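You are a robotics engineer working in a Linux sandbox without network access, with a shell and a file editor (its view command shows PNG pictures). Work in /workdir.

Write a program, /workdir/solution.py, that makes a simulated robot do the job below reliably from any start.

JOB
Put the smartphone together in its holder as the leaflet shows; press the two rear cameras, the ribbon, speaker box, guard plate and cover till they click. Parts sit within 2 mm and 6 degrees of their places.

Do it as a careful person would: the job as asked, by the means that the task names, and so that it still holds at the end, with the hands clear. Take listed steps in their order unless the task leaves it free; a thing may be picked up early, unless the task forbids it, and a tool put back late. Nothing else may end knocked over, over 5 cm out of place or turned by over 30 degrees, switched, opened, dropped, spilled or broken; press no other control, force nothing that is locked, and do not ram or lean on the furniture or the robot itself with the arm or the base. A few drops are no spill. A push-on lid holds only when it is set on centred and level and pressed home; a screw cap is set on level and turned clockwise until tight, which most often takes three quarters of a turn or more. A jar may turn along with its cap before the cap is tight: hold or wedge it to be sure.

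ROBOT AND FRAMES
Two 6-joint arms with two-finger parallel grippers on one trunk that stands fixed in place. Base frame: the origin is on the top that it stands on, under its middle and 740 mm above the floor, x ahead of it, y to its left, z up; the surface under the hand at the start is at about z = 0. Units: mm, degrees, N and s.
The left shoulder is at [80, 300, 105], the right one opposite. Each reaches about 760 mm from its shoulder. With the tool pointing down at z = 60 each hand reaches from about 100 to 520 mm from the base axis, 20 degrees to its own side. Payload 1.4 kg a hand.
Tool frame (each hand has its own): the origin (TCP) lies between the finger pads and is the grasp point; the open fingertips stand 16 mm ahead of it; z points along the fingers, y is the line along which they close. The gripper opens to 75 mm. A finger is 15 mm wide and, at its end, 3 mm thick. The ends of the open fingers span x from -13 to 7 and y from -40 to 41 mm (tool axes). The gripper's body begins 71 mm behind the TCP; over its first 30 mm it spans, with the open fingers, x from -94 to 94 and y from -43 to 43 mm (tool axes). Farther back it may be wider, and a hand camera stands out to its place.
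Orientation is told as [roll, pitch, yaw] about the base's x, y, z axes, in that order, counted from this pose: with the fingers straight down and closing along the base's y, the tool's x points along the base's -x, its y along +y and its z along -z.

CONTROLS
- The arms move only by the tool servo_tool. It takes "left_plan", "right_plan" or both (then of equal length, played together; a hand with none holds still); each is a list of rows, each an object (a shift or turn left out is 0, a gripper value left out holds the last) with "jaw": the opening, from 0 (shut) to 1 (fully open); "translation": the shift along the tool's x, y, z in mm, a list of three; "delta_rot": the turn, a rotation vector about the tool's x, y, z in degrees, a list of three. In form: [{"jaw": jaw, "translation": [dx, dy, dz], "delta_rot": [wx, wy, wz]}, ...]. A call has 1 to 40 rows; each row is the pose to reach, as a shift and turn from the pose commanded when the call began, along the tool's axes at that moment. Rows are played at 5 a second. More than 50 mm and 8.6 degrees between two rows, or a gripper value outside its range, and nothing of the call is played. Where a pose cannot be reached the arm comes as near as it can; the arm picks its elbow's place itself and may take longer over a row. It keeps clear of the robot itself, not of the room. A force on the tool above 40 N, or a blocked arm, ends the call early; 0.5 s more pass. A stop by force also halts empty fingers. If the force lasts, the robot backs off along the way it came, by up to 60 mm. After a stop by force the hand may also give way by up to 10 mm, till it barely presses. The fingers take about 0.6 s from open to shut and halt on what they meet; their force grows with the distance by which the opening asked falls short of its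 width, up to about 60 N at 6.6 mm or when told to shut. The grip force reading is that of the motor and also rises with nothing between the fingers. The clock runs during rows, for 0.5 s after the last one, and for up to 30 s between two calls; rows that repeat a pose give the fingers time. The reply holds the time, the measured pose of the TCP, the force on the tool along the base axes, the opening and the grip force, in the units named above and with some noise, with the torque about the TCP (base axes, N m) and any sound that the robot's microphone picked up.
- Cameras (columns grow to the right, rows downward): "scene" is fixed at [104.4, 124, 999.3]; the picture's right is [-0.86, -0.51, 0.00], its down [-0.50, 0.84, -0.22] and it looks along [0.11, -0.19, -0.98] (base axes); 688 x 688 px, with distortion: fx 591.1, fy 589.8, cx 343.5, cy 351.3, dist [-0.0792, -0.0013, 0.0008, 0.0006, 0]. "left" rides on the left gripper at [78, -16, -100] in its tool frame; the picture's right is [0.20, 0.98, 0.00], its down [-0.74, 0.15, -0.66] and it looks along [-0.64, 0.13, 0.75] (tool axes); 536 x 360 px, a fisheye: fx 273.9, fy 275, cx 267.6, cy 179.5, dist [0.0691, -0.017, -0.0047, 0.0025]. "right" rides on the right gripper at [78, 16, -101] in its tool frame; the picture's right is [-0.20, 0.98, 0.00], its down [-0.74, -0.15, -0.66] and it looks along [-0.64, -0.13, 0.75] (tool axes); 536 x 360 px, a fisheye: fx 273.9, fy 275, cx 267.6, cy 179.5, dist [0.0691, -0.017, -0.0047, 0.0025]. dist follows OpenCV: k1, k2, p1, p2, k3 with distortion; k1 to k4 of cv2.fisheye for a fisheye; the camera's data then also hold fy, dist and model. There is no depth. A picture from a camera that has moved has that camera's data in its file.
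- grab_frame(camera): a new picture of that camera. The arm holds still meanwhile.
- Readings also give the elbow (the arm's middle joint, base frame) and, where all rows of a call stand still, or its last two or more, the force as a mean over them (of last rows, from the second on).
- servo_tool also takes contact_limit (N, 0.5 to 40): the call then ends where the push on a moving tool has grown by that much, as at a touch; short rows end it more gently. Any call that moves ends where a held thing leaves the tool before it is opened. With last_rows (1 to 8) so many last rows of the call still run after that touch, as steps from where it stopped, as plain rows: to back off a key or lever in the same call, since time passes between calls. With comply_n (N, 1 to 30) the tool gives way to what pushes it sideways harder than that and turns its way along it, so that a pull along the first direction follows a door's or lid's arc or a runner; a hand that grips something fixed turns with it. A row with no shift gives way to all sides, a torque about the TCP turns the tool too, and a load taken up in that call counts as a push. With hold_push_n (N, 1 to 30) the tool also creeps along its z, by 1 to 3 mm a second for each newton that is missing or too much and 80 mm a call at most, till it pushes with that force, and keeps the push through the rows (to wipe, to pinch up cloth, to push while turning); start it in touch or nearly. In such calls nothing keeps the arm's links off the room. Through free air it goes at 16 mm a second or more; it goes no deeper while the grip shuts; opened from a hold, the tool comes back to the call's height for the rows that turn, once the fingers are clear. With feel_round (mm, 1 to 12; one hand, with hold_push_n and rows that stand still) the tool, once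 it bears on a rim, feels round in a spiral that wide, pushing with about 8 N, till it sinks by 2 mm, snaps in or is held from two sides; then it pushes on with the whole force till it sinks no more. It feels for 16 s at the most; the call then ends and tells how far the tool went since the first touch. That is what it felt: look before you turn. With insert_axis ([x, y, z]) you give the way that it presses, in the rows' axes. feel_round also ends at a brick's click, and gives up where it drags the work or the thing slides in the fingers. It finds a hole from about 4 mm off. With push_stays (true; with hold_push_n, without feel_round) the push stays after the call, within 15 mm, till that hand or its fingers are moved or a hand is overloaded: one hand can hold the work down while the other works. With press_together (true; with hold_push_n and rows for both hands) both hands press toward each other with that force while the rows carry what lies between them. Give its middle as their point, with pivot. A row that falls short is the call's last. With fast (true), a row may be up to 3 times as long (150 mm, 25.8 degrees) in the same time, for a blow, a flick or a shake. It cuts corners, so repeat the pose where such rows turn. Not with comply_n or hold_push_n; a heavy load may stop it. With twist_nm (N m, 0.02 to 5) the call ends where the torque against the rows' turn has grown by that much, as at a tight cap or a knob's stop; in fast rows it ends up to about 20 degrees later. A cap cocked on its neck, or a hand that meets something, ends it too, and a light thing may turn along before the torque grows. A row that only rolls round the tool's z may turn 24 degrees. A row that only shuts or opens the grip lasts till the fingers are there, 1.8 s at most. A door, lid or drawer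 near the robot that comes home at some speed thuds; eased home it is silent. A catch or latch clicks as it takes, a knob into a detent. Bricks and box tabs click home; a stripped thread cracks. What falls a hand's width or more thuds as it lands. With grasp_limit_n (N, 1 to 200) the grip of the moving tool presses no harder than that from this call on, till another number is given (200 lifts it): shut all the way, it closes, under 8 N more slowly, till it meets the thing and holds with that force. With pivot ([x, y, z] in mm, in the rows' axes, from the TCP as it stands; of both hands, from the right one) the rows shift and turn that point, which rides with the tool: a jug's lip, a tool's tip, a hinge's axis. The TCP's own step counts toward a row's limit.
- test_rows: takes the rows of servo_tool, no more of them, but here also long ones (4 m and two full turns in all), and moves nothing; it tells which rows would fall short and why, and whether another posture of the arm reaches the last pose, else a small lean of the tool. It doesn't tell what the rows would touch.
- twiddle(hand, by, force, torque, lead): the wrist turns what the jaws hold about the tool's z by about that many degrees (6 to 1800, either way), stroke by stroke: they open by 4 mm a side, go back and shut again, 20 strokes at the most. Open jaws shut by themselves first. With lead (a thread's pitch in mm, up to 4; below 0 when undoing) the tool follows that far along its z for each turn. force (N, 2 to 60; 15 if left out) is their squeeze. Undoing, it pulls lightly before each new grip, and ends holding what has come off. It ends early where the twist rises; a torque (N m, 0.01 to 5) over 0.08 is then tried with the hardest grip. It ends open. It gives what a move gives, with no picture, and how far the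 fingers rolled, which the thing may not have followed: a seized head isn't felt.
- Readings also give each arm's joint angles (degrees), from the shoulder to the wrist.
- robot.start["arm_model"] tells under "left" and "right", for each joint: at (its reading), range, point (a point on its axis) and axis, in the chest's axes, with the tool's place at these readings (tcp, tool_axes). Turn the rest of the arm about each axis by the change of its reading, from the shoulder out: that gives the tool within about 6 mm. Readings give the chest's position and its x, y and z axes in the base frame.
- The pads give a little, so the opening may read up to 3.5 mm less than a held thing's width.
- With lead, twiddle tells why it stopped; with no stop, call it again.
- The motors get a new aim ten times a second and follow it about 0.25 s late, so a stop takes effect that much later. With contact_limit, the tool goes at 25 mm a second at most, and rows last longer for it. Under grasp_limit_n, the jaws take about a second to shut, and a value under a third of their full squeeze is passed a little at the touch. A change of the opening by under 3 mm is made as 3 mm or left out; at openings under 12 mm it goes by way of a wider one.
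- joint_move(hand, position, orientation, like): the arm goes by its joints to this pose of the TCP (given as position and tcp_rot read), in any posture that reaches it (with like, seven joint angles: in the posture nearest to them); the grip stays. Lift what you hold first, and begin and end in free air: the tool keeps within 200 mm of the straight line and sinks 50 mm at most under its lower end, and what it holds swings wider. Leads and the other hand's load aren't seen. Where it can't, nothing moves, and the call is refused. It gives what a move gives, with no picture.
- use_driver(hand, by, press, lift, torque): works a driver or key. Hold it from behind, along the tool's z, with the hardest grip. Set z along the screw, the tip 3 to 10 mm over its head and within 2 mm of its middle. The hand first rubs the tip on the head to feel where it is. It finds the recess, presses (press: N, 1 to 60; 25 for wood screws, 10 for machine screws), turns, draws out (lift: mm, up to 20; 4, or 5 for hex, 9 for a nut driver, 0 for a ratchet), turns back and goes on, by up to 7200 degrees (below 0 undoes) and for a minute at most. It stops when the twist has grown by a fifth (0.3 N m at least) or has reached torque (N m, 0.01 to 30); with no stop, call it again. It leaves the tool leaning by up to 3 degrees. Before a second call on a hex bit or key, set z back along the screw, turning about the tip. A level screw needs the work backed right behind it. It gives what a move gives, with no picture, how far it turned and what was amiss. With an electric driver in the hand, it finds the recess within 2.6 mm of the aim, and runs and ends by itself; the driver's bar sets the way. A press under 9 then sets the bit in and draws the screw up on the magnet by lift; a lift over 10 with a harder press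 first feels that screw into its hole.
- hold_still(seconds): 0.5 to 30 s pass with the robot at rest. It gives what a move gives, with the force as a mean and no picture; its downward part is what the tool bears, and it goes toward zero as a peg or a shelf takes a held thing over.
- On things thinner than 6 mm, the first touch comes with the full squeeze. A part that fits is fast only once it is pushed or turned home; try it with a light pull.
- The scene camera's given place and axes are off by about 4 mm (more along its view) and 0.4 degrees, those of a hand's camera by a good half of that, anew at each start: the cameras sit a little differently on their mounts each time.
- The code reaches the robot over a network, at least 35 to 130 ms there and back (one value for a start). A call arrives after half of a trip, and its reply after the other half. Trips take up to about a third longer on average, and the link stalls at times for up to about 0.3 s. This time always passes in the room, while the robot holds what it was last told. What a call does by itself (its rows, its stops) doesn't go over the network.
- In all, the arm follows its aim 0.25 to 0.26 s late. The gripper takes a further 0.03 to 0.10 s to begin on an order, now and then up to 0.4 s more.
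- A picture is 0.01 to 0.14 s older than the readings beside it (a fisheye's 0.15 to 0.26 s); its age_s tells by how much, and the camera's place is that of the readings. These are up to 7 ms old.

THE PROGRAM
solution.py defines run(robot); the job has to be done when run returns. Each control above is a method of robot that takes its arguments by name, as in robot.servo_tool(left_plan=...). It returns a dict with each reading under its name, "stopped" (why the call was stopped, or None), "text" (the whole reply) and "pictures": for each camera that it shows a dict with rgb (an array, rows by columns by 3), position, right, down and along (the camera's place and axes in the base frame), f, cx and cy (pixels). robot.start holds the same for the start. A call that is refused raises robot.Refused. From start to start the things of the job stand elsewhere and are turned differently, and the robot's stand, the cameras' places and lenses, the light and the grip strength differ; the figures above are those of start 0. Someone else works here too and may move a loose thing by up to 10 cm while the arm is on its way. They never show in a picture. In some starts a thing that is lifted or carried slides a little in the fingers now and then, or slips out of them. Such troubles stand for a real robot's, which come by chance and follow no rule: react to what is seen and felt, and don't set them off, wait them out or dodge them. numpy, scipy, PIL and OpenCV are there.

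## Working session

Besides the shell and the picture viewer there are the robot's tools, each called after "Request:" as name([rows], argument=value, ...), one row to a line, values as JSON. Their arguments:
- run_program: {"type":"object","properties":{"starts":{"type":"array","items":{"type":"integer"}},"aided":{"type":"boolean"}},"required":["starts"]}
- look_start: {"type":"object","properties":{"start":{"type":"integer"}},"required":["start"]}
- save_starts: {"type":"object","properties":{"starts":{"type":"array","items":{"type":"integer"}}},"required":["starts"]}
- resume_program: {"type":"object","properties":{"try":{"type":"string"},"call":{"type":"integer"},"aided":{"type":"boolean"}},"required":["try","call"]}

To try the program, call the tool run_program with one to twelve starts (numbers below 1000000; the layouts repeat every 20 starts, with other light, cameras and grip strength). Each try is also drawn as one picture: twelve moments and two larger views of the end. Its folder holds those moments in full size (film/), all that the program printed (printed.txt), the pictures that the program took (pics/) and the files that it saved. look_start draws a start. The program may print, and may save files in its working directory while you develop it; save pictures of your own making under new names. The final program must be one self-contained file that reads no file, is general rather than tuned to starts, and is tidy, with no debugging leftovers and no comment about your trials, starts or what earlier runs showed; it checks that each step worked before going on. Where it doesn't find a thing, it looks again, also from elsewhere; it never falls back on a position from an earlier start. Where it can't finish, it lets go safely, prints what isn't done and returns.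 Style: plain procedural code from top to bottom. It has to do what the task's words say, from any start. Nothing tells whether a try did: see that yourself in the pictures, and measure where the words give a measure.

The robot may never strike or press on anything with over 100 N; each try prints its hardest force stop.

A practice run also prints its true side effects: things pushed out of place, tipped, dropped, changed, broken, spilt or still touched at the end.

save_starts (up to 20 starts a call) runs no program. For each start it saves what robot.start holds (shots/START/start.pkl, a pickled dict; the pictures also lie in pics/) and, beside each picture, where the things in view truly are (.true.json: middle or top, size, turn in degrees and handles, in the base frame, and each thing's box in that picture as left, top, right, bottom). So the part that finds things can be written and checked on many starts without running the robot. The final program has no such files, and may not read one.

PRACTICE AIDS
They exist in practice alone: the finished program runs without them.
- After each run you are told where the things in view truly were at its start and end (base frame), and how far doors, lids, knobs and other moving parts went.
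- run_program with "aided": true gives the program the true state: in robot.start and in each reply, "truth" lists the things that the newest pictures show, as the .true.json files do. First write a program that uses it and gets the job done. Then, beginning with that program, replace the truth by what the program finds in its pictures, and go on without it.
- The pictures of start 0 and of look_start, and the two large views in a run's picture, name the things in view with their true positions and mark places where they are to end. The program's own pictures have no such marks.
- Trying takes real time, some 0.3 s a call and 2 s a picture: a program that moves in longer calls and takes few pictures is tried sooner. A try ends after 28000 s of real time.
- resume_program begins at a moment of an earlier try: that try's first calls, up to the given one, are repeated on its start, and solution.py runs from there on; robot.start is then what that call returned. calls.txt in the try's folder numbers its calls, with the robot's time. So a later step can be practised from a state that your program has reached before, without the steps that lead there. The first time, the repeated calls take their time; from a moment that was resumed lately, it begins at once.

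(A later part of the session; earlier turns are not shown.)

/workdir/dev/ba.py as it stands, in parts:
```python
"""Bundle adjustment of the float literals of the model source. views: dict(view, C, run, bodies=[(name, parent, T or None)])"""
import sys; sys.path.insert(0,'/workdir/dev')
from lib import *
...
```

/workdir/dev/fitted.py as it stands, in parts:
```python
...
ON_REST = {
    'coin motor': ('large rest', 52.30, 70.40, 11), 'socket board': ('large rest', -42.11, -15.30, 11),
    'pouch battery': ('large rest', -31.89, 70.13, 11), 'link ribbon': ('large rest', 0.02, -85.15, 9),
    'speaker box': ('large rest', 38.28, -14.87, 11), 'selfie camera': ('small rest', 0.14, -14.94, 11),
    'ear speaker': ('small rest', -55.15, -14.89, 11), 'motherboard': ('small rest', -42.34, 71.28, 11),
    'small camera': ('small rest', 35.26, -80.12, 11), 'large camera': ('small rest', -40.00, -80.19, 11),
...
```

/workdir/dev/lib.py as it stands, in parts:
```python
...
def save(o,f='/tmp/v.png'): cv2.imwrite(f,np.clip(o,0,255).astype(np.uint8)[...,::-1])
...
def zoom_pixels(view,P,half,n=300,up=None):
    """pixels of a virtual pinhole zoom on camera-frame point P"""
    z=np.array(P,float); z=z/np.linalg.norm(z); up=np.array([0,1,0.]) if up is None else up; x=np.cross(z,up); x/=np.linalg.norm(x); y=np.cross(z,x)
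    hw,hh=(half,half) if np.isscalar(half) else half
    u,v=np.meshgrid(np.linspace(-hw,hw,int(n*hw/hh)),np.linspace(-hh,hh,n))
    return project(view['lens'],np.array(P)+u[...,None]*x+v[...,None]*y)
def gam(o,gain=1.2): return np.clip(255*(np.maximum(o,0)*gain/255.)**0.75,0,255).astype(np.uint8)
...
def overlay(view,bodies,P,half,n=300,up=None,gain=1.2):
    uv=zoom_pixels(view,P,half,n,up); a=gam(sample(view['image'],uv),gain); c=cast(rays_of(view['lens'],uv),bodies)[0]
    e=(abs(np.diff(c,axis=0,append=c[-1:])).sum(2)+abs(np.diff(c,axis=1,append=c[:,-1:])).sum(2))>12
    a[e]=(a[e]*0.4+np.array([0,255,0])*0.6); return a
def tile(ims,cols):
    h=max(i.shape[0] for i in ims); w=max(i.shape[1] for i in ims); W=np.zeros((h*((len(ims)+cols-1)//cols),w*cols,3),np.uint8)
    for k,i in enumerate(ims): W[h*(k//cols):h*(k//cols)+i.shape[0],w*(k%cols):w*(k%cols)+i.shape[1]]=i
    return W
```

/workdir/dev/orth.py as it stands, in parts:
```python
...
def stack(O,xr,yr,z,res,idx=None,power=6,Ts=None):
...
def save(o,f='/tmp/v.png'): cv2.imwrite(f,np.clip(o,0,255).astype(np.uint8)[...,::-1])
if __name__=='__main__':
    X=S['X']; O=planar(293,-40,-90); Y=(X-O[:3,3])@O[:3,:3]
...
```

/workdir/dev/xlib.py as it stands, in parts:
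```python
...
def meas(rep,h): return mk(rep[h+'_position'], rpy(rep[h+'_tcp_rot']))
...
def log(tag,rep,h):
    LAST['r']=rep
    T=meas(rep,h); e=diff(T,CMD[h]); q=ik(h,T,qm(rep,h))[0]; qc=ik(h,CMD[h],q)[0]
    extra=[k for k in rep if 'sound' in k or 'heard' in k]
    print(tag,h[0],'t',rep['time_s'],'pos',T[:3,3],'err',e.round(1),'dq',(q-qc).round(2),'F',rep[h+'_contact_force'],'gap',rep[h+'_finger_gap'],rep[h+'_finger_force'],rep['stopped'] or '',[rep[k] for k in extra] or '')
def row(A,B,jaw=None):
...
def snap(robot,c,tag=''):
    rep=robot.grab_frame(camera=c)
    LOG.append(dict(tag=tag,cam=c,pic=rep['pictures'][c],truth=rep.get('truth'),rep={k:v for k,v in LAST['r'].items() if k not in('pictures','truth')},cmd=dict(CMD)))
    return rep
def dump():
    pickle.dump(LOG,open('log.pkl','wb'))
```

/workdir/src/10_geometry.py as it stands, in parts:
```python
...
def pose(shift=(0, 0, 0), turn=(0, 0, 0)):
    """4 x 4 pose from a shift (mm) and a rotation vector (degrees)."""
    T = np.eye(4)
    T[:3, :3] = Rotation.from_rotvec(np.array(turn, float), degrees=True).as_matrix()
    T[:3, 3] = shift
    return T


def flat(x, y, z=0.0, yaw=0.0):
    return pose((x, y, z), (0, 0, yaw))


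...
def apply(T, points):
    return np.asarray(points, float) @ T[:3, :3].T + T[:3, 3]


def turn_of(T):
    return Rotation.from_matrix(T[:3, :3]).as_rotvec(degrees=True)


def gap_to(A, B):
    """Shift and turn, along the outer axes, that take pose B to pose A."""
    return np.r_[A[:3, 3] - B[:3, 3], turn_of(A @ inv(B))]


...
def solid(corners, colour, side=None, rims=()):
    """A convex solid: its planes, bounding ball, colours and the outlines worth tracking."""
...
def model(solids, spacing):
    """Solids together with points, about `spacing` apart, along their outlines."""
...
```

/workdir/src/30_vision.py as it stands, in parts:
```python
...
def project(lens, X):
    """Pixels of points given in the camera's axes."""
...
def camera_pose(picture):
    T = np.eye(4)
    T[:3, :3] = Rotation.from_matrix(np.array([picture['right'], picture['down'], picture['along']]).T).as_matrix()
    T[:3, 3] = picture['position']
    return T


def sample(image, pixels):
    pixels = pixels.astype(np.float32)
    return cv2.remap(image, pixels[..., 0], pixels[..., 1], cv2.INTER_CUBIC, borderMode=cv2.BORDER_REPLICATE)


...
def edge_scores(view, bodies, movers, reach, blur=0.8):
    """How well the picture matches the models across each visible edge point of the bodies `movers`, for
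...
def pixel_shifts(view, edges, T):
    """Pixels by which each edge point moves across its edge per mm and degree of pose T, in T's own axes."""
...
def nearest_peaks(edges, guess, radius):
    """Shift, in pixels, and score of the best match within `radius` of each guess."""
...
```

View /tmp/v.png

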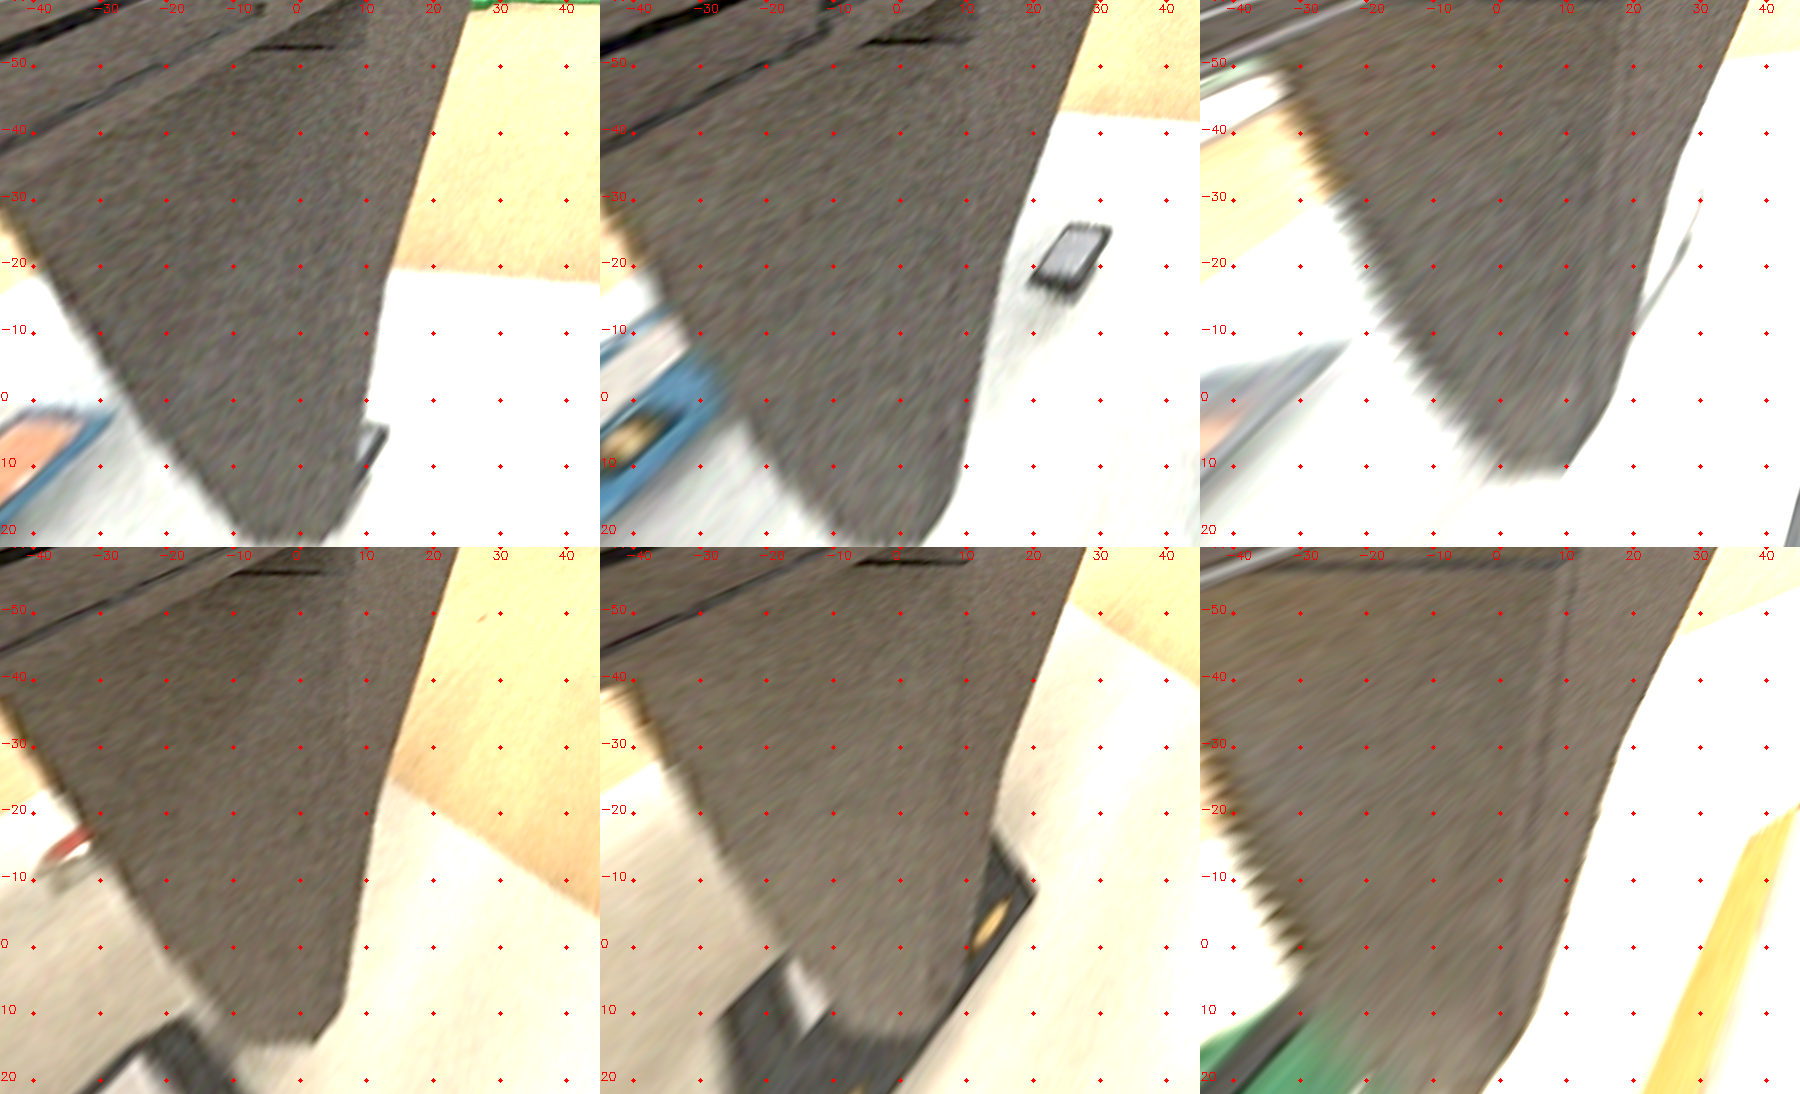

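```bash
cd /workdir; cat > dev/fing.py <<'E'
import sys; sys.path.insert(0,'/workdir/dev')
from lib import *
from xlib import meas
L=pickle.load(open('/workdir/runs/007_start11/log.pkl','rb'))
DARK=(48,46,44)
def finger(side,cuts):
    rects=[np.array([(x0,0,z),(x1,0,z),(x1,side*u,z),(x0,side*u,z)]) for z,x0,x1,u in cuts]
    return [solid(np.r_[a,b],DARK,DARK,(np.r_[a[:2],b[1::-1]],np.r_[a[2:],b[:1:-1]])) for a,b in zip(rects,rects[1:])]
def edgepts(sol,edge):
    out=[]
    for k,lv,j,t in edge:
        r=sol[int(k)]['rims'][int(lv)]; j=int(j); out.append(r[j]+(r[(j+1)%len(r)]-r[j])*t)
    return np.array(out)
views=[]
def mk(pic,rep,h,key):
    M=inv(meas(rep,h))@camera_pose(pic); im=pic['rgb'].astype(np.float32); free=np.ones(im.shape[:2],np.uint8); free[290:]=0
    return dict(view=dict(lens=pic,image=im,free=free),M=M,h=h,g=rep[h+'_finger_gap'],key=key)
for l in L[:16]: views.append(mk(l['pic'],l['rep'],l['cam'],(11,l['cam'])))
for n in range(20):
    s=pickle.load(open(f'/workdir/shots/{n}/start.pkl','rb'))
    for h in ('left','right'): views.append(mk(s['pictures'][h],s,h,(n,h)))
if __name__=='__main__':
    c0=np.array([[(16,-7,3,1.5),(11,-11,6,3),(-25,-32,9,9),(-50,-43,11,20)]]*2,float)  # near, far finger
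    c=c0.copy()
    keys=sorted({v['key'] for v in views}); Mn={h:np.mean([v['M'] for v in views if v['h']==h and v['key'][0]!=11],0) for h in ('left','right')}
    for h in Mn: Mn[h]=pose(Mn[h][:3,3],turn_of(Mn[h])); print(h,Mn[h][:3,3],turn_of(Mn[h]))
    mount={k:inv(Mn[k[1]]) for k in keys}
    def bodies(v,c,cache={}):
        near=-1 if v['h']=='left' else 1
        out=[]
        for i,s in enumerate((near,-near)):
            kk=(s,c[i].tobytes())
            if kk not in cache: cache[kk]=model(finger(s,c[i]),1.5)
            out.append((cache[kk],mount[v['key']]@pose((0,s*v['g']/2,0))))
        return out
    for it in range(10):
        if it in (0,3,6):
          for v in views:
            if v['g']>74:
                m0=mount[v['key']]; mount[v['key']]=inv(Mn[v['h']]) if it==0 else m0
                b,sh=fit(v['view'],bodies(v,c),[0,1],np.array([3,3,3,.3,.3,.3]),15,pivot=pose()@mount[v['key']])
                mount[v['key']]=b[0][1]@inv(bodies(v,c)[0][1])@mount[v['key']]
        N=c.size+6*len(keys); A=[];r=[];W=[]
        for v in views:
            b=bodies(v,c); e=edge_scores(v['view'],b,[0,1],7 if it<4 else 3)
            if e is None: continue
            sh,sc=nearest_peaks(e,np.zeros(len(e['X'])),6 if it<4 else 2)
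            G=pixel_shifts(v['view'],e,np.eye(4)); a=np.zeros((len(sh),N)); k=c.size+6*keys.index(v['key']); a[:,k:k+6]=G
            near=-1 if v['h']=='left' else 1
            for i,s in enumerate((near,-near)):
                m=e['source'][:,0]==i
                if not m.any(): continue
                ed=b[i][0]['edge'][e['source'][m,1]]; p0=edgepts(b[i][0]['solids'],ed)
                for j in range(c[i].size):
                    d=c.copy(); d[i].flat[j]+=0.01
                    a[m,i*c[i].size+j]=((G[m,:3]@b[i][1][:3,:3])*(edgepts(bodies(v,d)[i][0]['solids'],ed)-p0)/0.01).sum(1)
            A.append(a); r.append(sh); W.append(sc**3*(3 if v['g']<74 else 1)*(v['g']>10))
        A=np.concatenate(A); r=np.concatenate(r); W=np.concatenate(W); x=np.zeros(N)
        sg=np.full(c.shape,3.); sg[:,3,0]=.01; sg[:,1,0]=1
        pr=np.r_[sg.ravel(),np.tile([2,2,2,.2,.2,.2],len(keys))]**-2.
        cur=np.r_[(c-c0).ravel(),np.concatenate([gap_to(mount[k]@Mn[k[1]],np.eye(4)) for k in keys])]
        for _ in range(6):
            w=W/(1+((r-A@x)/(1.5 if it<4 else .5))**2)/1.5**2
            x=np.linalg.solve(A.T@(w[:,None]*A)+np.diag(pr),A.T@(w*r)-pr*cur)
        c=c+x[:c.size].reshape(c.shape)
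        for i,k in enumerate(keys): d=x[c.size+6*i:][:6]; mount[k]=pose(d[:3],d[3:])@mount[k]
        print(it,np.median(abs(r-A@x)[W>.2]))
    print(c)
    E=np.array([gap_to(inv(mount[k]),Mn[k[1]]) for k in keys]); print(E.mean(0),E.std(0)); print(E[22:24])
    pickle.dump((c,mount),open('/tmp/fing.pkl','wb'))
    ims=[overlay(views[i]['view'],bodies(views[i],c),apply(mount[views[i]['key']],(0,0,-5)),(60,30),300,gain=2) for i in (0,2,4,8,10,12,16,19)]
    save(tile(ims,2))
E
time python dev/fing.py
```

```text
left [  78.18  -16.16 -100.92] [-34.33 -27.98  74.69]
right [  78.1    16.24 -100.66] [-29.5  -36.26  96.82]
0 0.25655191129190813
1 0.1925080582247872
2 0.15964009489907988
3 0.1574959646961599
4 0.1274189391396377
5 0.11664560453096319
6 0.11427053640586037
7 0.11366745289418309
8 0.11288499435257027
9 0.11135764119160052
[[[ 15.95  -4.9    5.38   2.8 ]
  [ 10.88 -11.52   5.4    3.68]
  [-11.62 -25.05   5.59   7.63]
  [-50.   -43.27   5.65  23.61]]

 [[ 14.83  -4.05   5.9    3.18]
  [ 10.49  -9.11   6.24   3.61]
  [-12.2  -26.42   6.35   7.62]
  [-50.   -52.51   6.25  23.48]]]
[ 0.02  0.44 -0.25 -0.05 -0.    0.  ] [1.99 1.37 2.02 0.08 0.04 0.05]
[[ 0.21  1.17 -3.82  0.03  0.08 -0.11]
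 [ 5.23 -0.38 -1.93 -0.24  0.08 -0.12]]
real	0m22.833s
user	0m31.605s
sys	0m0.627s
```

View /tmp/v.png

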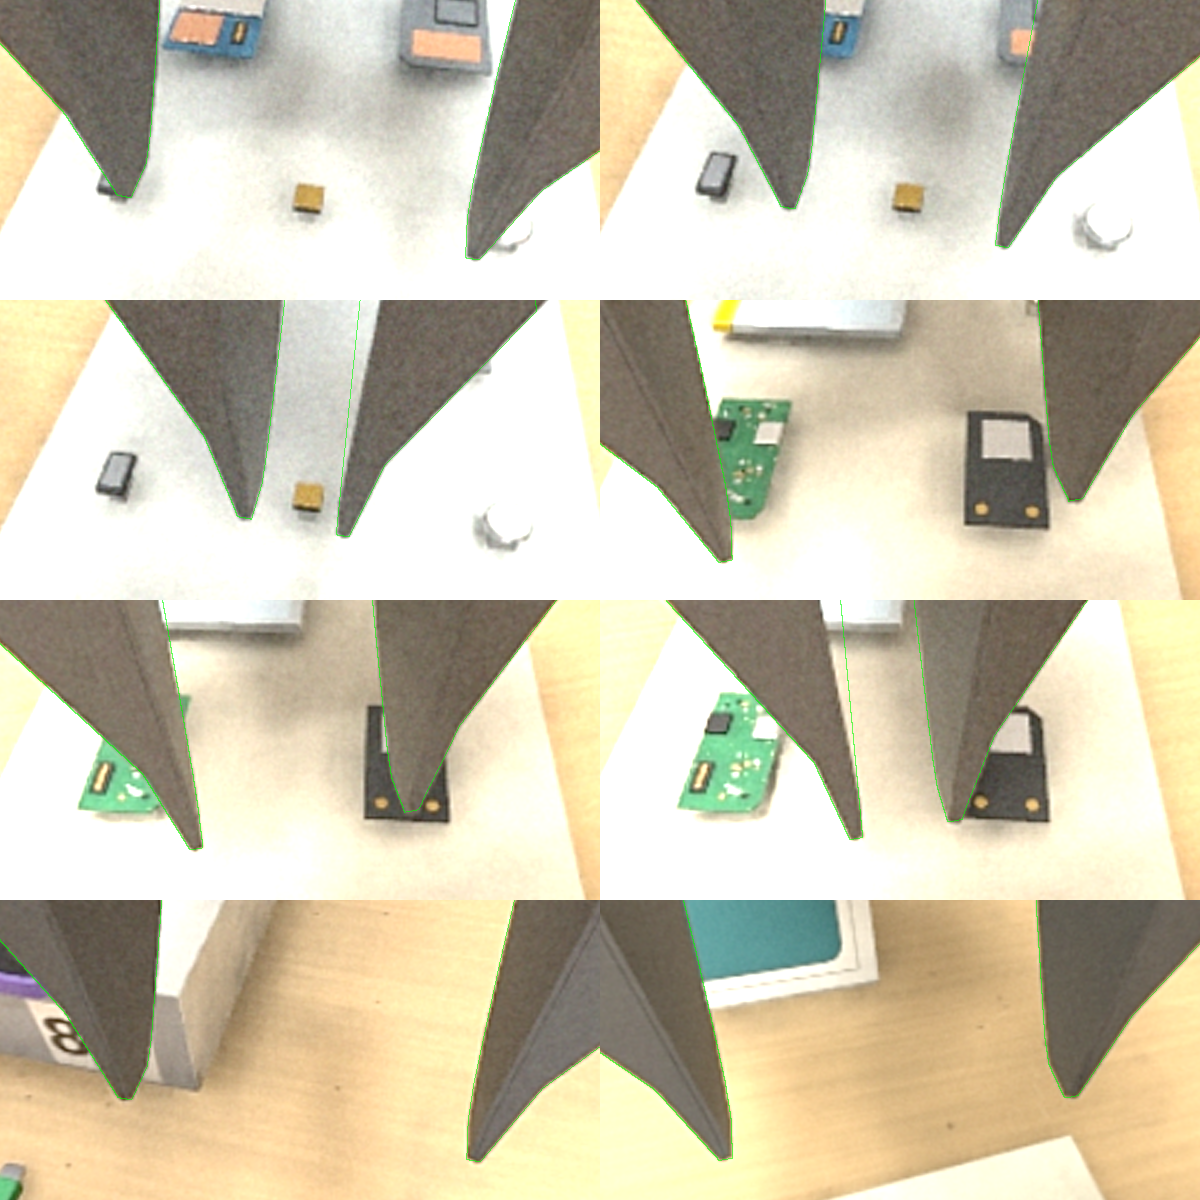

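```bash
cd /workdir; python - <<'E'
s=open('dev/fing.py').read()
s=s.replace("rects=[np.array([(x0,0,z),(x1,0,z),(x1,side*u,z),(x0,side*u,z)]) for z,x0,x1,u in cuts]","rects=[np.array([(x0,side*u0,z),(x1,0,z),(x2,side*u,z),(x0,side*(u0+1.5),z)]) for z,x0,x1,x2,u0,u in cuts]")
s=s.replace("c0=np.array([[(16,-7,3,1.5),(11,-11,6,3),(-25,-32,9,9),(-50,-43,11,20)]]*2,float)","c0=np.array([[(15.4,-4.5,5.6,5.6,0,3),(10.6,-10,6,6,0,3.6),(-12,-25,6,6,1,7.6),(-50,-45,6,6,3,23.5)]]*2,float)")
s=s.replace("        for _ in range(6):\n            w=W","        n1=c[0].size; tie=np.zeros((n1,N)); tie[:,:n1]=np.eye(n1); tie[:,n1:2*n1]=-np.eye(n1); tw=np.r_[np.full(12,1e4),np.full(12,TIE)]; dt=(c[0]-c[1]).ravel()\n        for _ in range(6):\n            w=W")
s=s.replace("x=np.linalg.solve(A.T@(w[:,None]*A)+np.diag(pr),A.T@(w*r)-pr*cur)","x=np.linalg.solve(A.T@(w[:,None]*A)+np.diag(pr)+tie.T@(tw[:,None]*tie),A.T@(w*r)-pr*cur-tie.T@(tw*dt))")
s=s.replace("sg[:,1,0]=1","sg[:,1,0]=1; sg[:,0,4]=.01").replace("DARK=(48","TIE=float(sys.argv[1]) if len(sys.argv)>1 else 1\nDARK=(48")
s=s.replace("7 if it<4 else 3","12 if it<4 else 3").replace("6 if it<4 else 2","11 if it<4 else 2")
open('dev/fing.py','w').write(s)
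E
python dev/fing.py 0.1 | tail -14; python dev/fing.py 10000 | tail -14
```

```text
8 0.11631659125447022
9 0.11628414275314364
[[[ 15.2   -3.72   5.79   6.4    0.     2.71]
  [ 10.41  -9.27   9.29   6.41  -0.1    3.6 ]
  [-11.41 -28.67   0.74   6.09   0.74   7.56]
  [-50.   -56.     5.68   6.34   2.17  23.46]]

 [[ 15.2   -3.72   5.79   6.4    0.     2.71]
  [ 10.41  -9.27   9.29   6.41  -0.1    3.6 ]
  [-11.11 -29.39   3.51   6.04   1.03   7.84]
  [-50.   -59.34   5.85   6.2    2.17  23.77]]]
[ 0.32  0.43 -0.19 -0.05 -0.   -0.  ] [2.04 1.41 2.08 0.08 0.04 0.07]
[[ 0.66  1.25 -3.81  0.02  0.05 -0.01]
 [ 5.9  -0.6  -2.1  -0.25 -0.01 -0.3 ]]
8 0.11656302093933105
9 0.11507839458315493
[[[ 14.96  -3.75   6.33   6.5    0.     2.7 ]
  [ 10.09  -9.47   6.56   6.42  -0.04   3.68]
  [-12.05 -29.39   2.5    6.54   0.86   7.5 ]
  [-50.   -60.75   5.76   6.62   2.83  23.23]]

 [[ 14.97  -3.75   6.33   6.5    0.     2.7 ]
  [ 10.09  -9.47   6.56   6.42  -0.04   3.68]
  [-12.05 -29.39   2.5    6.54   0.86   7.5 ]
  [-50.   -60.76   5.76   6.62   2.83  23.23]]]
[ 0.42  0.43 -0.39 -0.04 -0.01 -0.01] [2.03 1.41 2.07 0.07 0.04 0.06]
[[ 0.87  1.07 -4.29 -0.01  0.01 -0.05]
 [ 6.05 -0.47 -2.6  -0.22 -0.02 -0.28]]
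```

View /tmp/v.png

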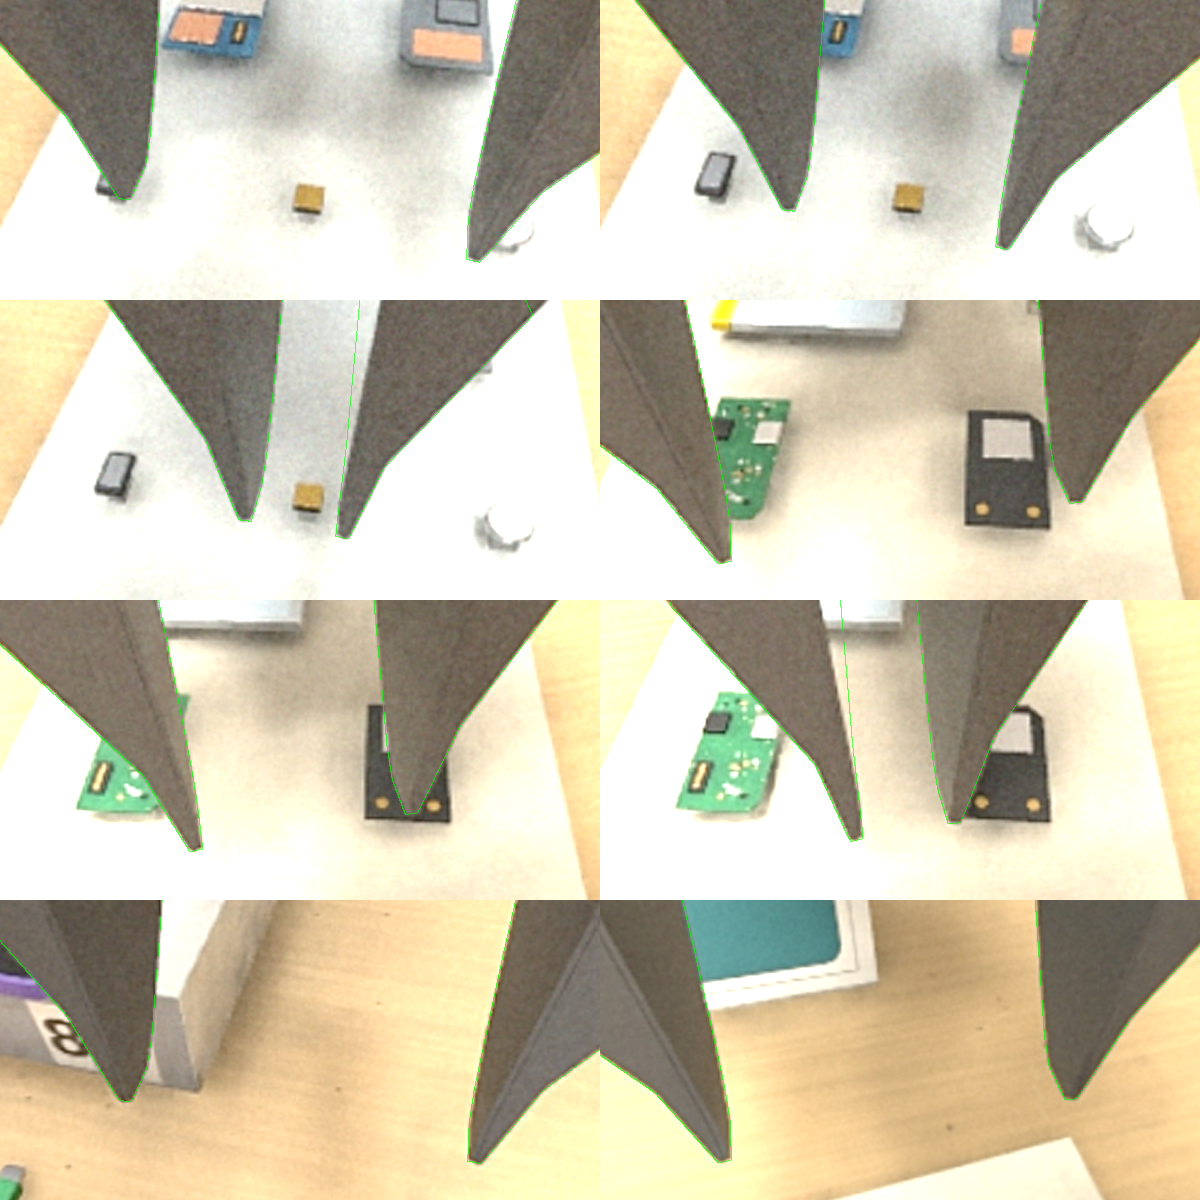

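```bash
cd /workdir; cat > /tmp/a.py <<'E'
import sys; sys.path.insert(0,'/workdir/dev')
from lib import *
ims=[]
for n in range(20):
    s=pickle.load(open(f'/workdir/shots/{n}/start.pkl','rb')); p=s['pictures']['scene']; C=camera_pose(p)
    y,x=np.meshgrid(np.arange(520,-760,-3.),np.arange(620,-20,-3.))
    uv=project(p,apply(inv(C),np.stack([x,y,x*0+5],-1))).astype(np.float32)
    o=cv2.remap(p['rgb'],uv[...,0],uv[...,1],cv2.INTER_LINEAR).copy(); cv2.putText(o,str(n),(5,20),0,0.7,(255,255,0),2)
    for yy in (300,-300): cv2.circle(o,(int((520-yy)/3),int((620-60)/3)),int(466/3),(0,255,0),1)
    ims.append(o)
save(tile(ims,4))
E
python /tmp/a.py
```

```text
(no output)
```

View /tmp/v.png

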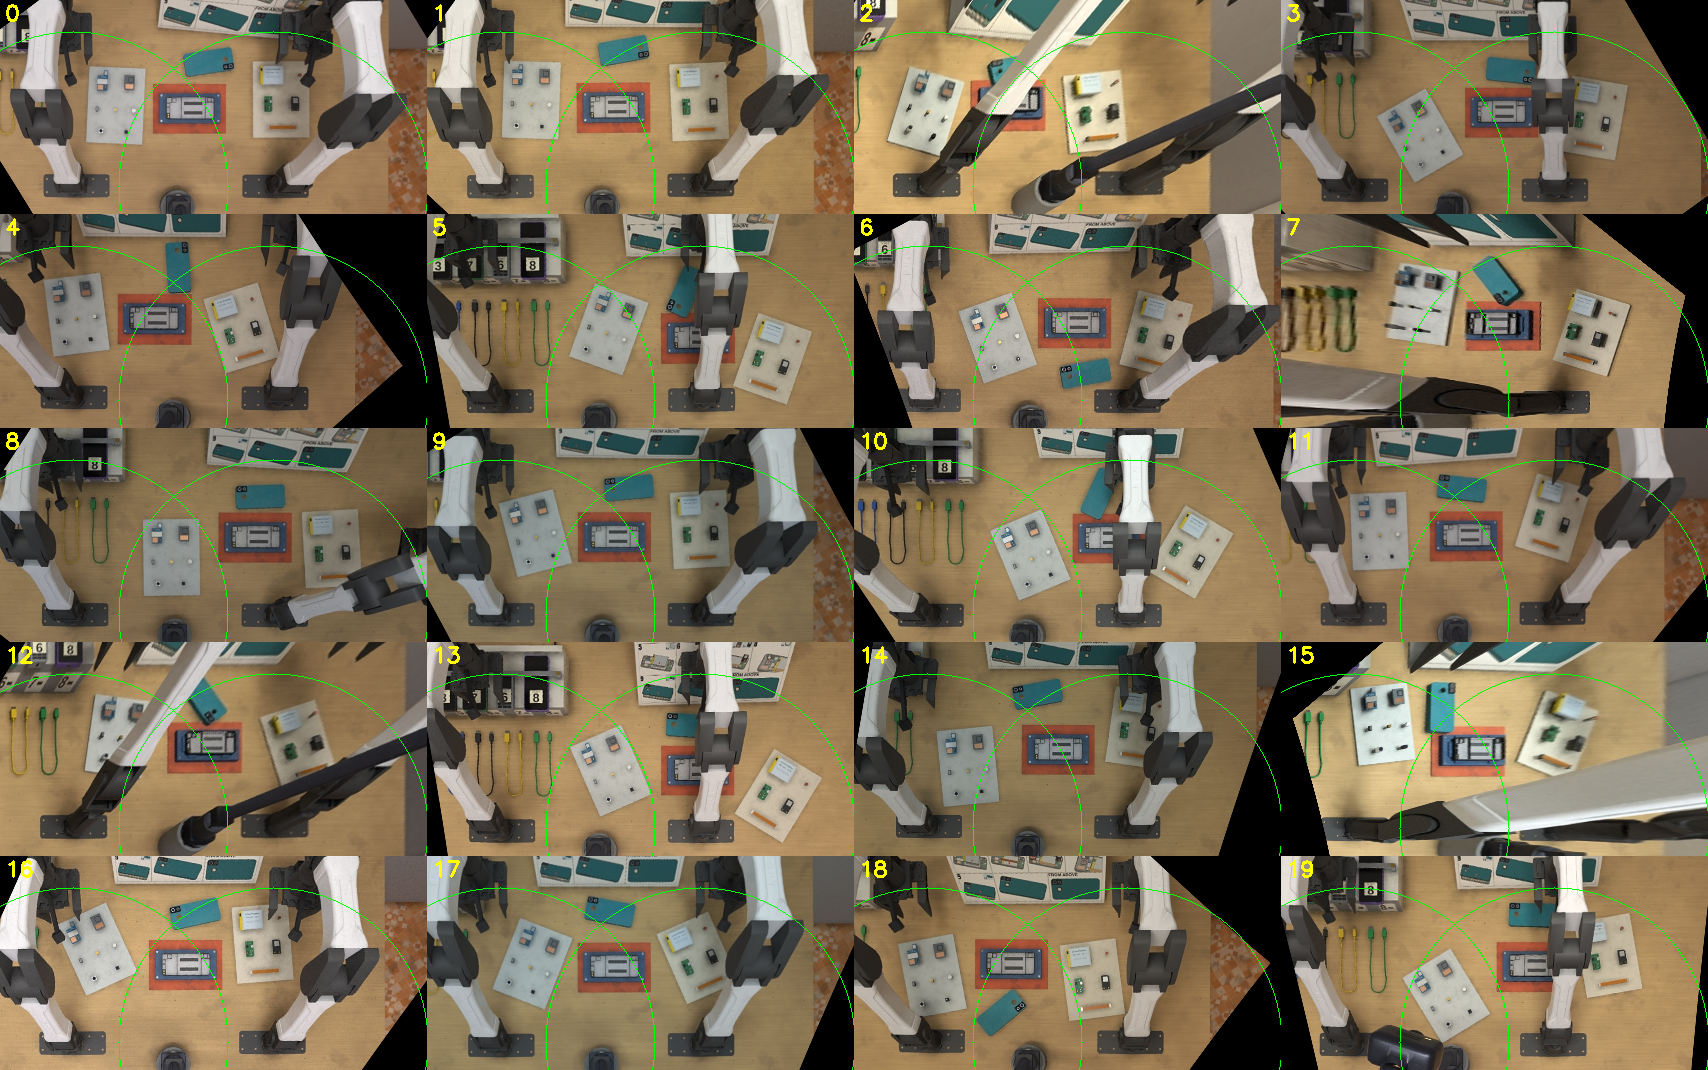

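```bash
cd /workdir; cat > /tmp/a.py <<'E'
import sys; sys.path.insert(0,'/workdir/dev')
from lib import *
exec(open('dev/fitted.py').read())
V,P=pickle.load(open('dev/ba.pkl','rb'))[:2]
print(len(V),{k:(v[0],v[1][:3,3].round(1)) for k,v in P.items() if v[3] is None}); print(V[0].keys())
hk=[k for k,v in P.items() if v[0]=='holder'][0]; H=P[hk][1]
hv=[v for v in V if hk in v['keys']]
print([(i,apply(inv(H),v['C'][:3,3]).round(0).tolist()) for i,v in enumerate(hv)])
def ortho(v,O,xr,yr,z,res):
    x,y=np.meshgrid(np.arange(*xr,res),np.arange(yr[1],yr[0],-res)); X=apply(inv(v['C'])@O,np.stack([x,y,x*0+z],-1)); uv=project(v['view']['lens'],X).astype(np.float32)
    o=sample(v['view']['image'],uv); m=cv2.remap(v['view']['free'].astype(np.float32),uv[...,0],uv[...,1],cv2.INTER_LINEAR); r=np.linalg.norm(X,axis=-1); h=apply(inv(O),v['C'][:3,3])[2]-z
    return o,m*(h/r*130/r)**6
def stack(vs,O,xr,yr,z,res):
    a=[ortho(v,O,xr,yr,z,res) for v in vs]; o=sum(i*w[...,None] for i,w in a)/(sum(w for i,w in a)[...,None]+1e-12); o=gam(o,1.5).copy()
    for x in range(int(np.ceil(xr[0]/10))*10,xr[1],10):
        cv2.putText(o,str(x),(int((x-xr[0])/res)-8,12),0,0.4,(255,255,0),1)
        for y in range(int(np.ceil(yr[0]/10))*10,yr[1],10): c=(int((x-xr[0])/res),int((yr[1]-y)/res)); cv2.circle(o,c,1,(0,255,0),-1); cv2.putText(o,str(y),(0,c[1]),0,0.4,(255,255,0),1)
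    return o
save(tile([stack(hv,H,(-98,98),(-50,50),12,0.115),stack(hv,H,(-98,98),(-50,50),14,0.115)],1))
E
python /tmp/a.py
```

```text
63 {'holder': ('holder', array([293., -40.,   0.])), 'small rest': ('small rest', array([307.9, 221.2,  -0. ])), 'large rest': ('large rest', array([ 346.9, -300.8,   -0. ]))}
dict_keys(['view', 'C', 'keys'])
[(0, [-70.0, -33.0, 205.0]), (1, [-41.0, -16.0, 163.0]), (2, [-38.0, -72.0, 145.0]), (3, [-36.0, -101.0, 143.0]), (4, [61.0, -71.0, 151.0]), (5, [-80.0, -14.0, 149.0]), (6, [-136.0, -15.0, 146.0]), (7, [-84.0, 27.0, 142.0]), (8, [-79.0, 31.0, 144.0]), (9, [-69.0, -60.0, 151.0]), (10, [-2.0, -23.0, 140.0]), (11, [-8.0, -10.0, 143.0]), (12, [-63.0, -16.0, 163.0]), (13, [68.0, -36.0, 202.0]), (14, [40.0, -22.0, 161.0]), (15, [-13.0, -23.0, 164.0]), (16, [32.0, -76.0, 147.0]), (17, [92.0, -20.0, 160.0]), (18, [33.0, -16.0, 162.0]), (19, [12.0, -17.0, 155.0]), (20, [79.0, 23.0, 145.0]), (21, [146.0, -20.0, 150.0]), (22, [-2.0, -27.0, 142.0]), (23, [3.0, 4.0, 142.0]), (24, [23.0, 24.0, 176.0]), (25, [6.0, 56.0, 155.0]), (26, [82.0, 57.0, 143.0])]
```

View /tmp/v.png

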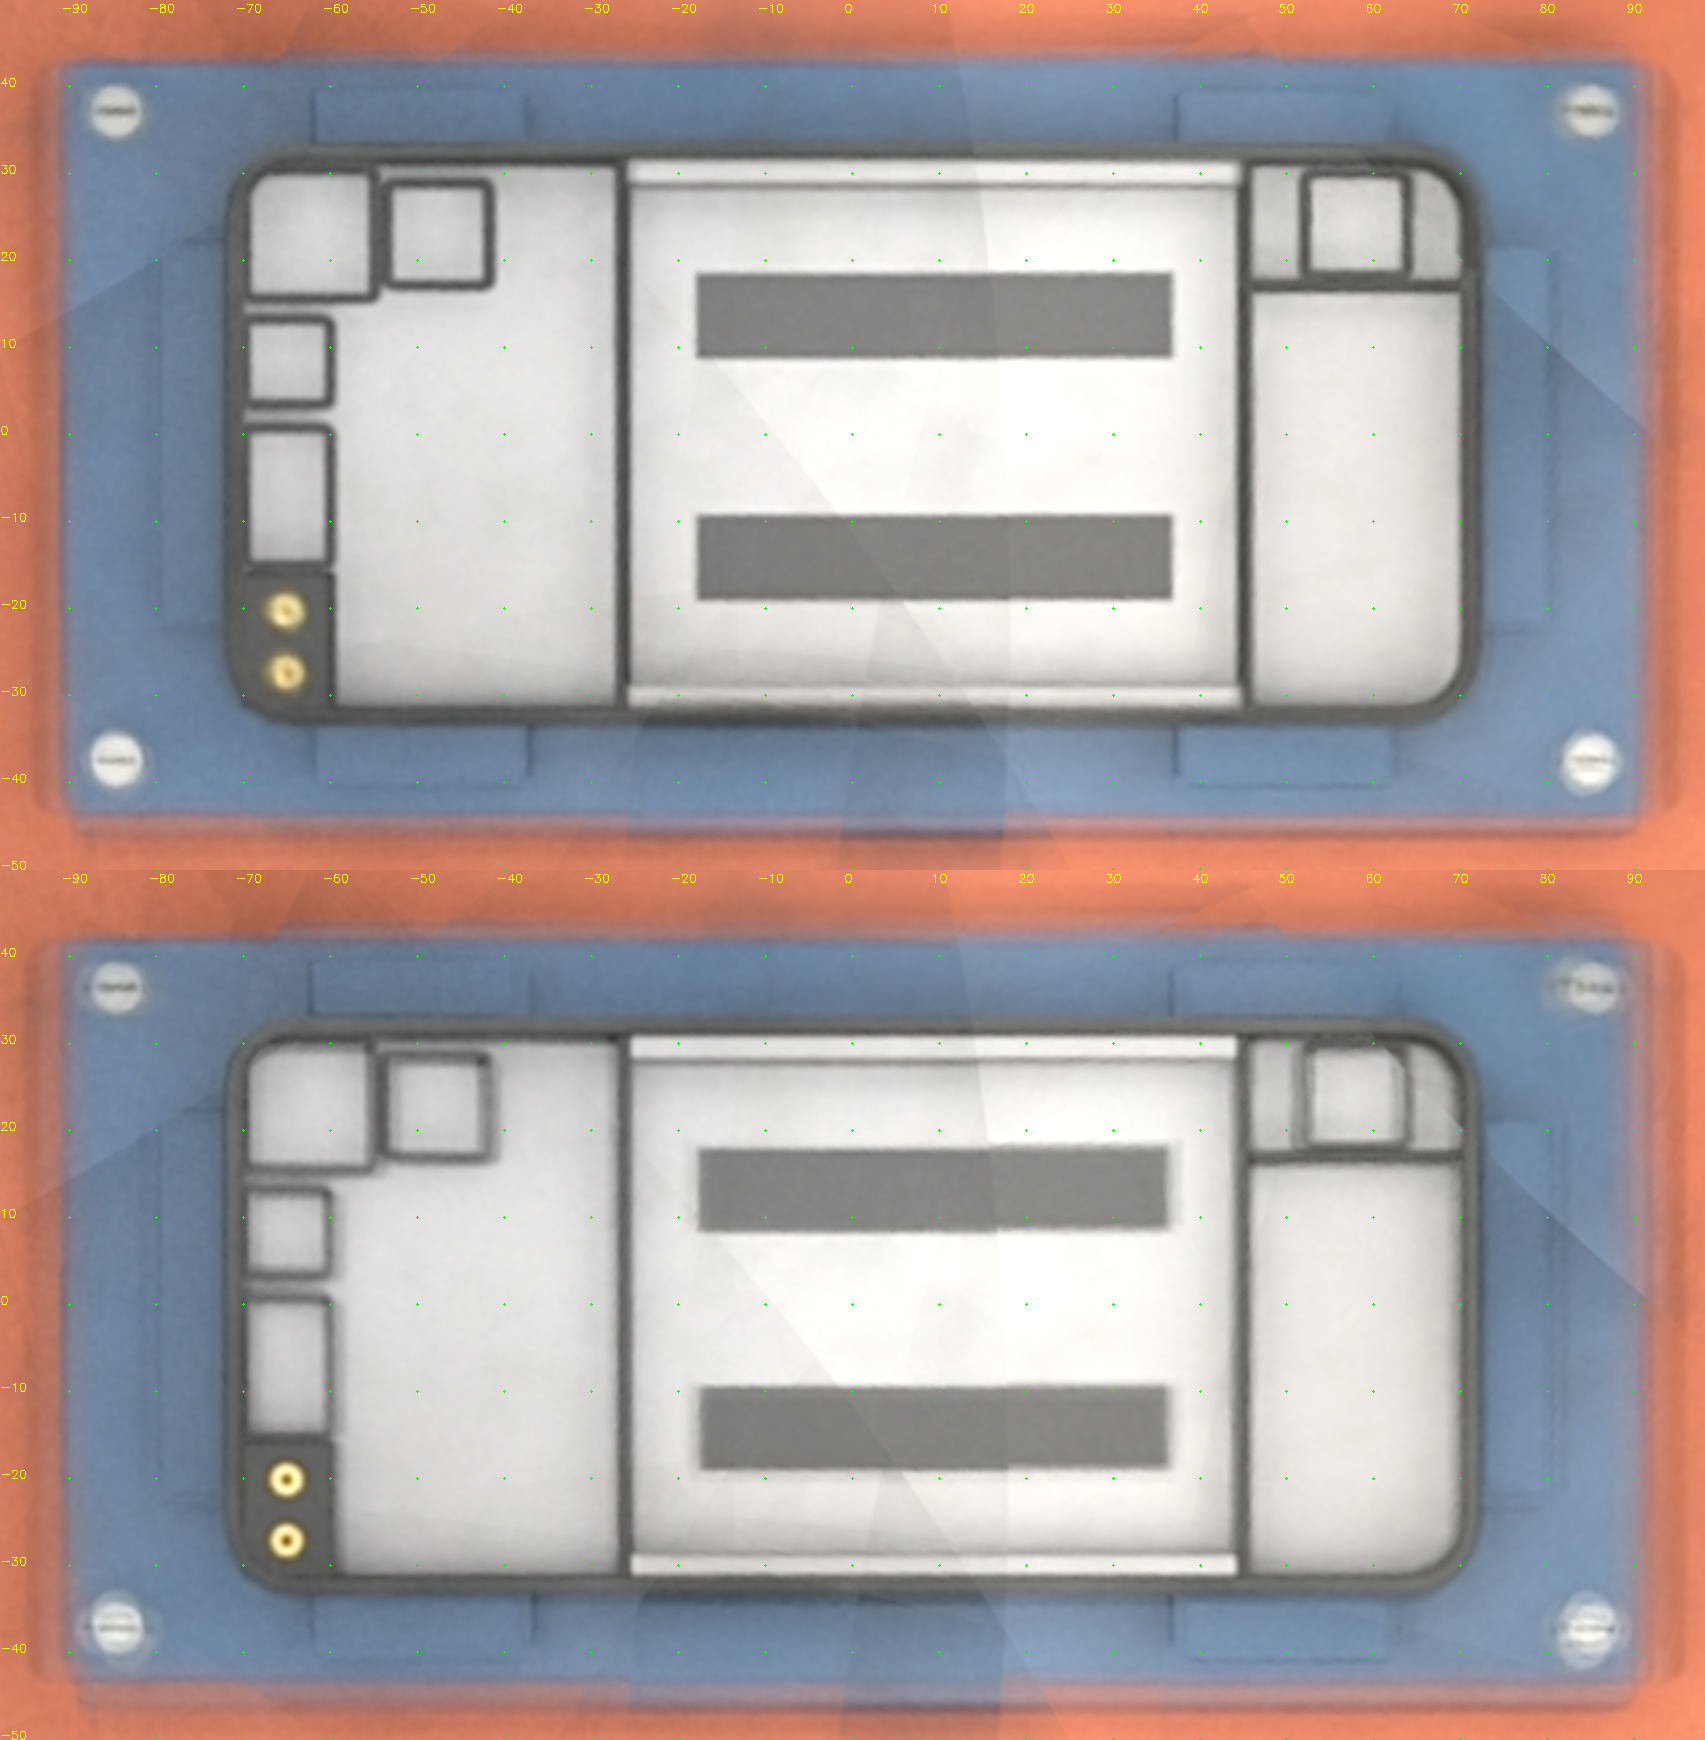

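```bash
cd /workdir; cat >> dev/lib.py <<'E'
def ortho(v,O,xr,yr,z,res):
    x,y=np.meshgrid(np.arange(*xr,res),np.arange(yr[1],yr[0],-res)); X=apply(inv(v['C'])@O,np.stack([x,y,x*0+z],-1)); uv=project(v['view']['lens'],X).astype(np.float32)
    o=sample(v['view']['image'],uv); m=cv2.remap(v['view']['free'].astype(np.float32),uv[...,0],uv[...,1],cv2.INTER_LINEAR); r=np.linalg.norm(X,axis=-1); h=apply(inv(O),v['C'][:3,3])[2]-z
    return o,m*(h/r*130/r)**6
def stack(vs,O,xr,yr,z,res,gain=1.5,step=10):
    a=[ortho(v,O,xr,yr,z,res) for v in vs]; o=sum(i*w[...,None] for i,w in a)/(sum(w for i,w in a)[...,None]+1e-12); o=gam(o,gain).copy()
    for x in range(int(np.ceil(xr[0]/step))*step,xr[1],step):
        cv2.putText(o,str(x),(int((x-xr[0])/res)-8,12),0,0.4,(255,255,0),1)
        for y in range(int(np.ceil(yr[0]/step))*step,yr[1],step): c=(int((x-xr[0])/res),int((yr[1]-y)/res)); cv2.circle(o,c,1,(0,255,0),-1); cv2.putText(o,str(y),(0,c[1]),0,0.4,(255,255,0),1)
    return o
E
cat > /tmp/a.py <<'E'
import sys; sys.path.insert(0,'/workdir/dev')
from lib import *
exec(open('dev/fitted.py').read())
V,P=pickle.load(open('dev/ba.pkl','rb'))[:2]
hv=[v for v in V if 'holder' in v['keys']]
O=flat(436,-27,0,-97)
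a=[stack(hv,O,(-80,80),(-40,40),z,0.2) for z in (5,7)]
for i in (25,26,7,24): a.append(gam(sample(hv[i]['view']['image'],zoom_pixels(hv[i]['view'],apply(inv(hv[i]['C'])@O,(-10,0,4)),(90,45),400,up=-(inv(hv[i]['C'])@O)[:3,1]))))
sv=[v for v in V if 'small rest' in v['keys']]; lv=[v for v in V if 'large rest' in v['keys']]
b=[]
for vs,r in ((sv,'small rest'),(lv,'large rest')):
  for n,(rr,*p) in ON_REST.items():
    if rr!=r: continue
    best=None
    for v in vs:
        X=apply(inv(v['C'])@P[r][1],np.array(p)-(0,0,3)); uv=project(v['view']['lens'],X); d=np.linalg.norm(X); h=v['C'][2,3]/d
        if 30<uv[0]<500 and 20<uv[1]<330 and v['view']['free'][int(uv[1])-15:int(uv[1])+15,int(uv[0])-20:int(uv[0])+20].all() and d<260:
            if best is None or h<best[0]: best=(h,v,X)
    if best: h,v,X=best; b.append(gam(sample(v['view']['image'],zoom_pixels(v['view'],X,50 if 'rib' in n or 'batt' in n else 30 if 'board' in n or 'box' in n or 'plate' in n else 14,266,up=-v['C'][2,:3]))))
save(tile([tile(a,2)],1)); save(tile(b,6),'/tmp/w.png')
E
python /tmp/a.py
```

```text
(no output)
```

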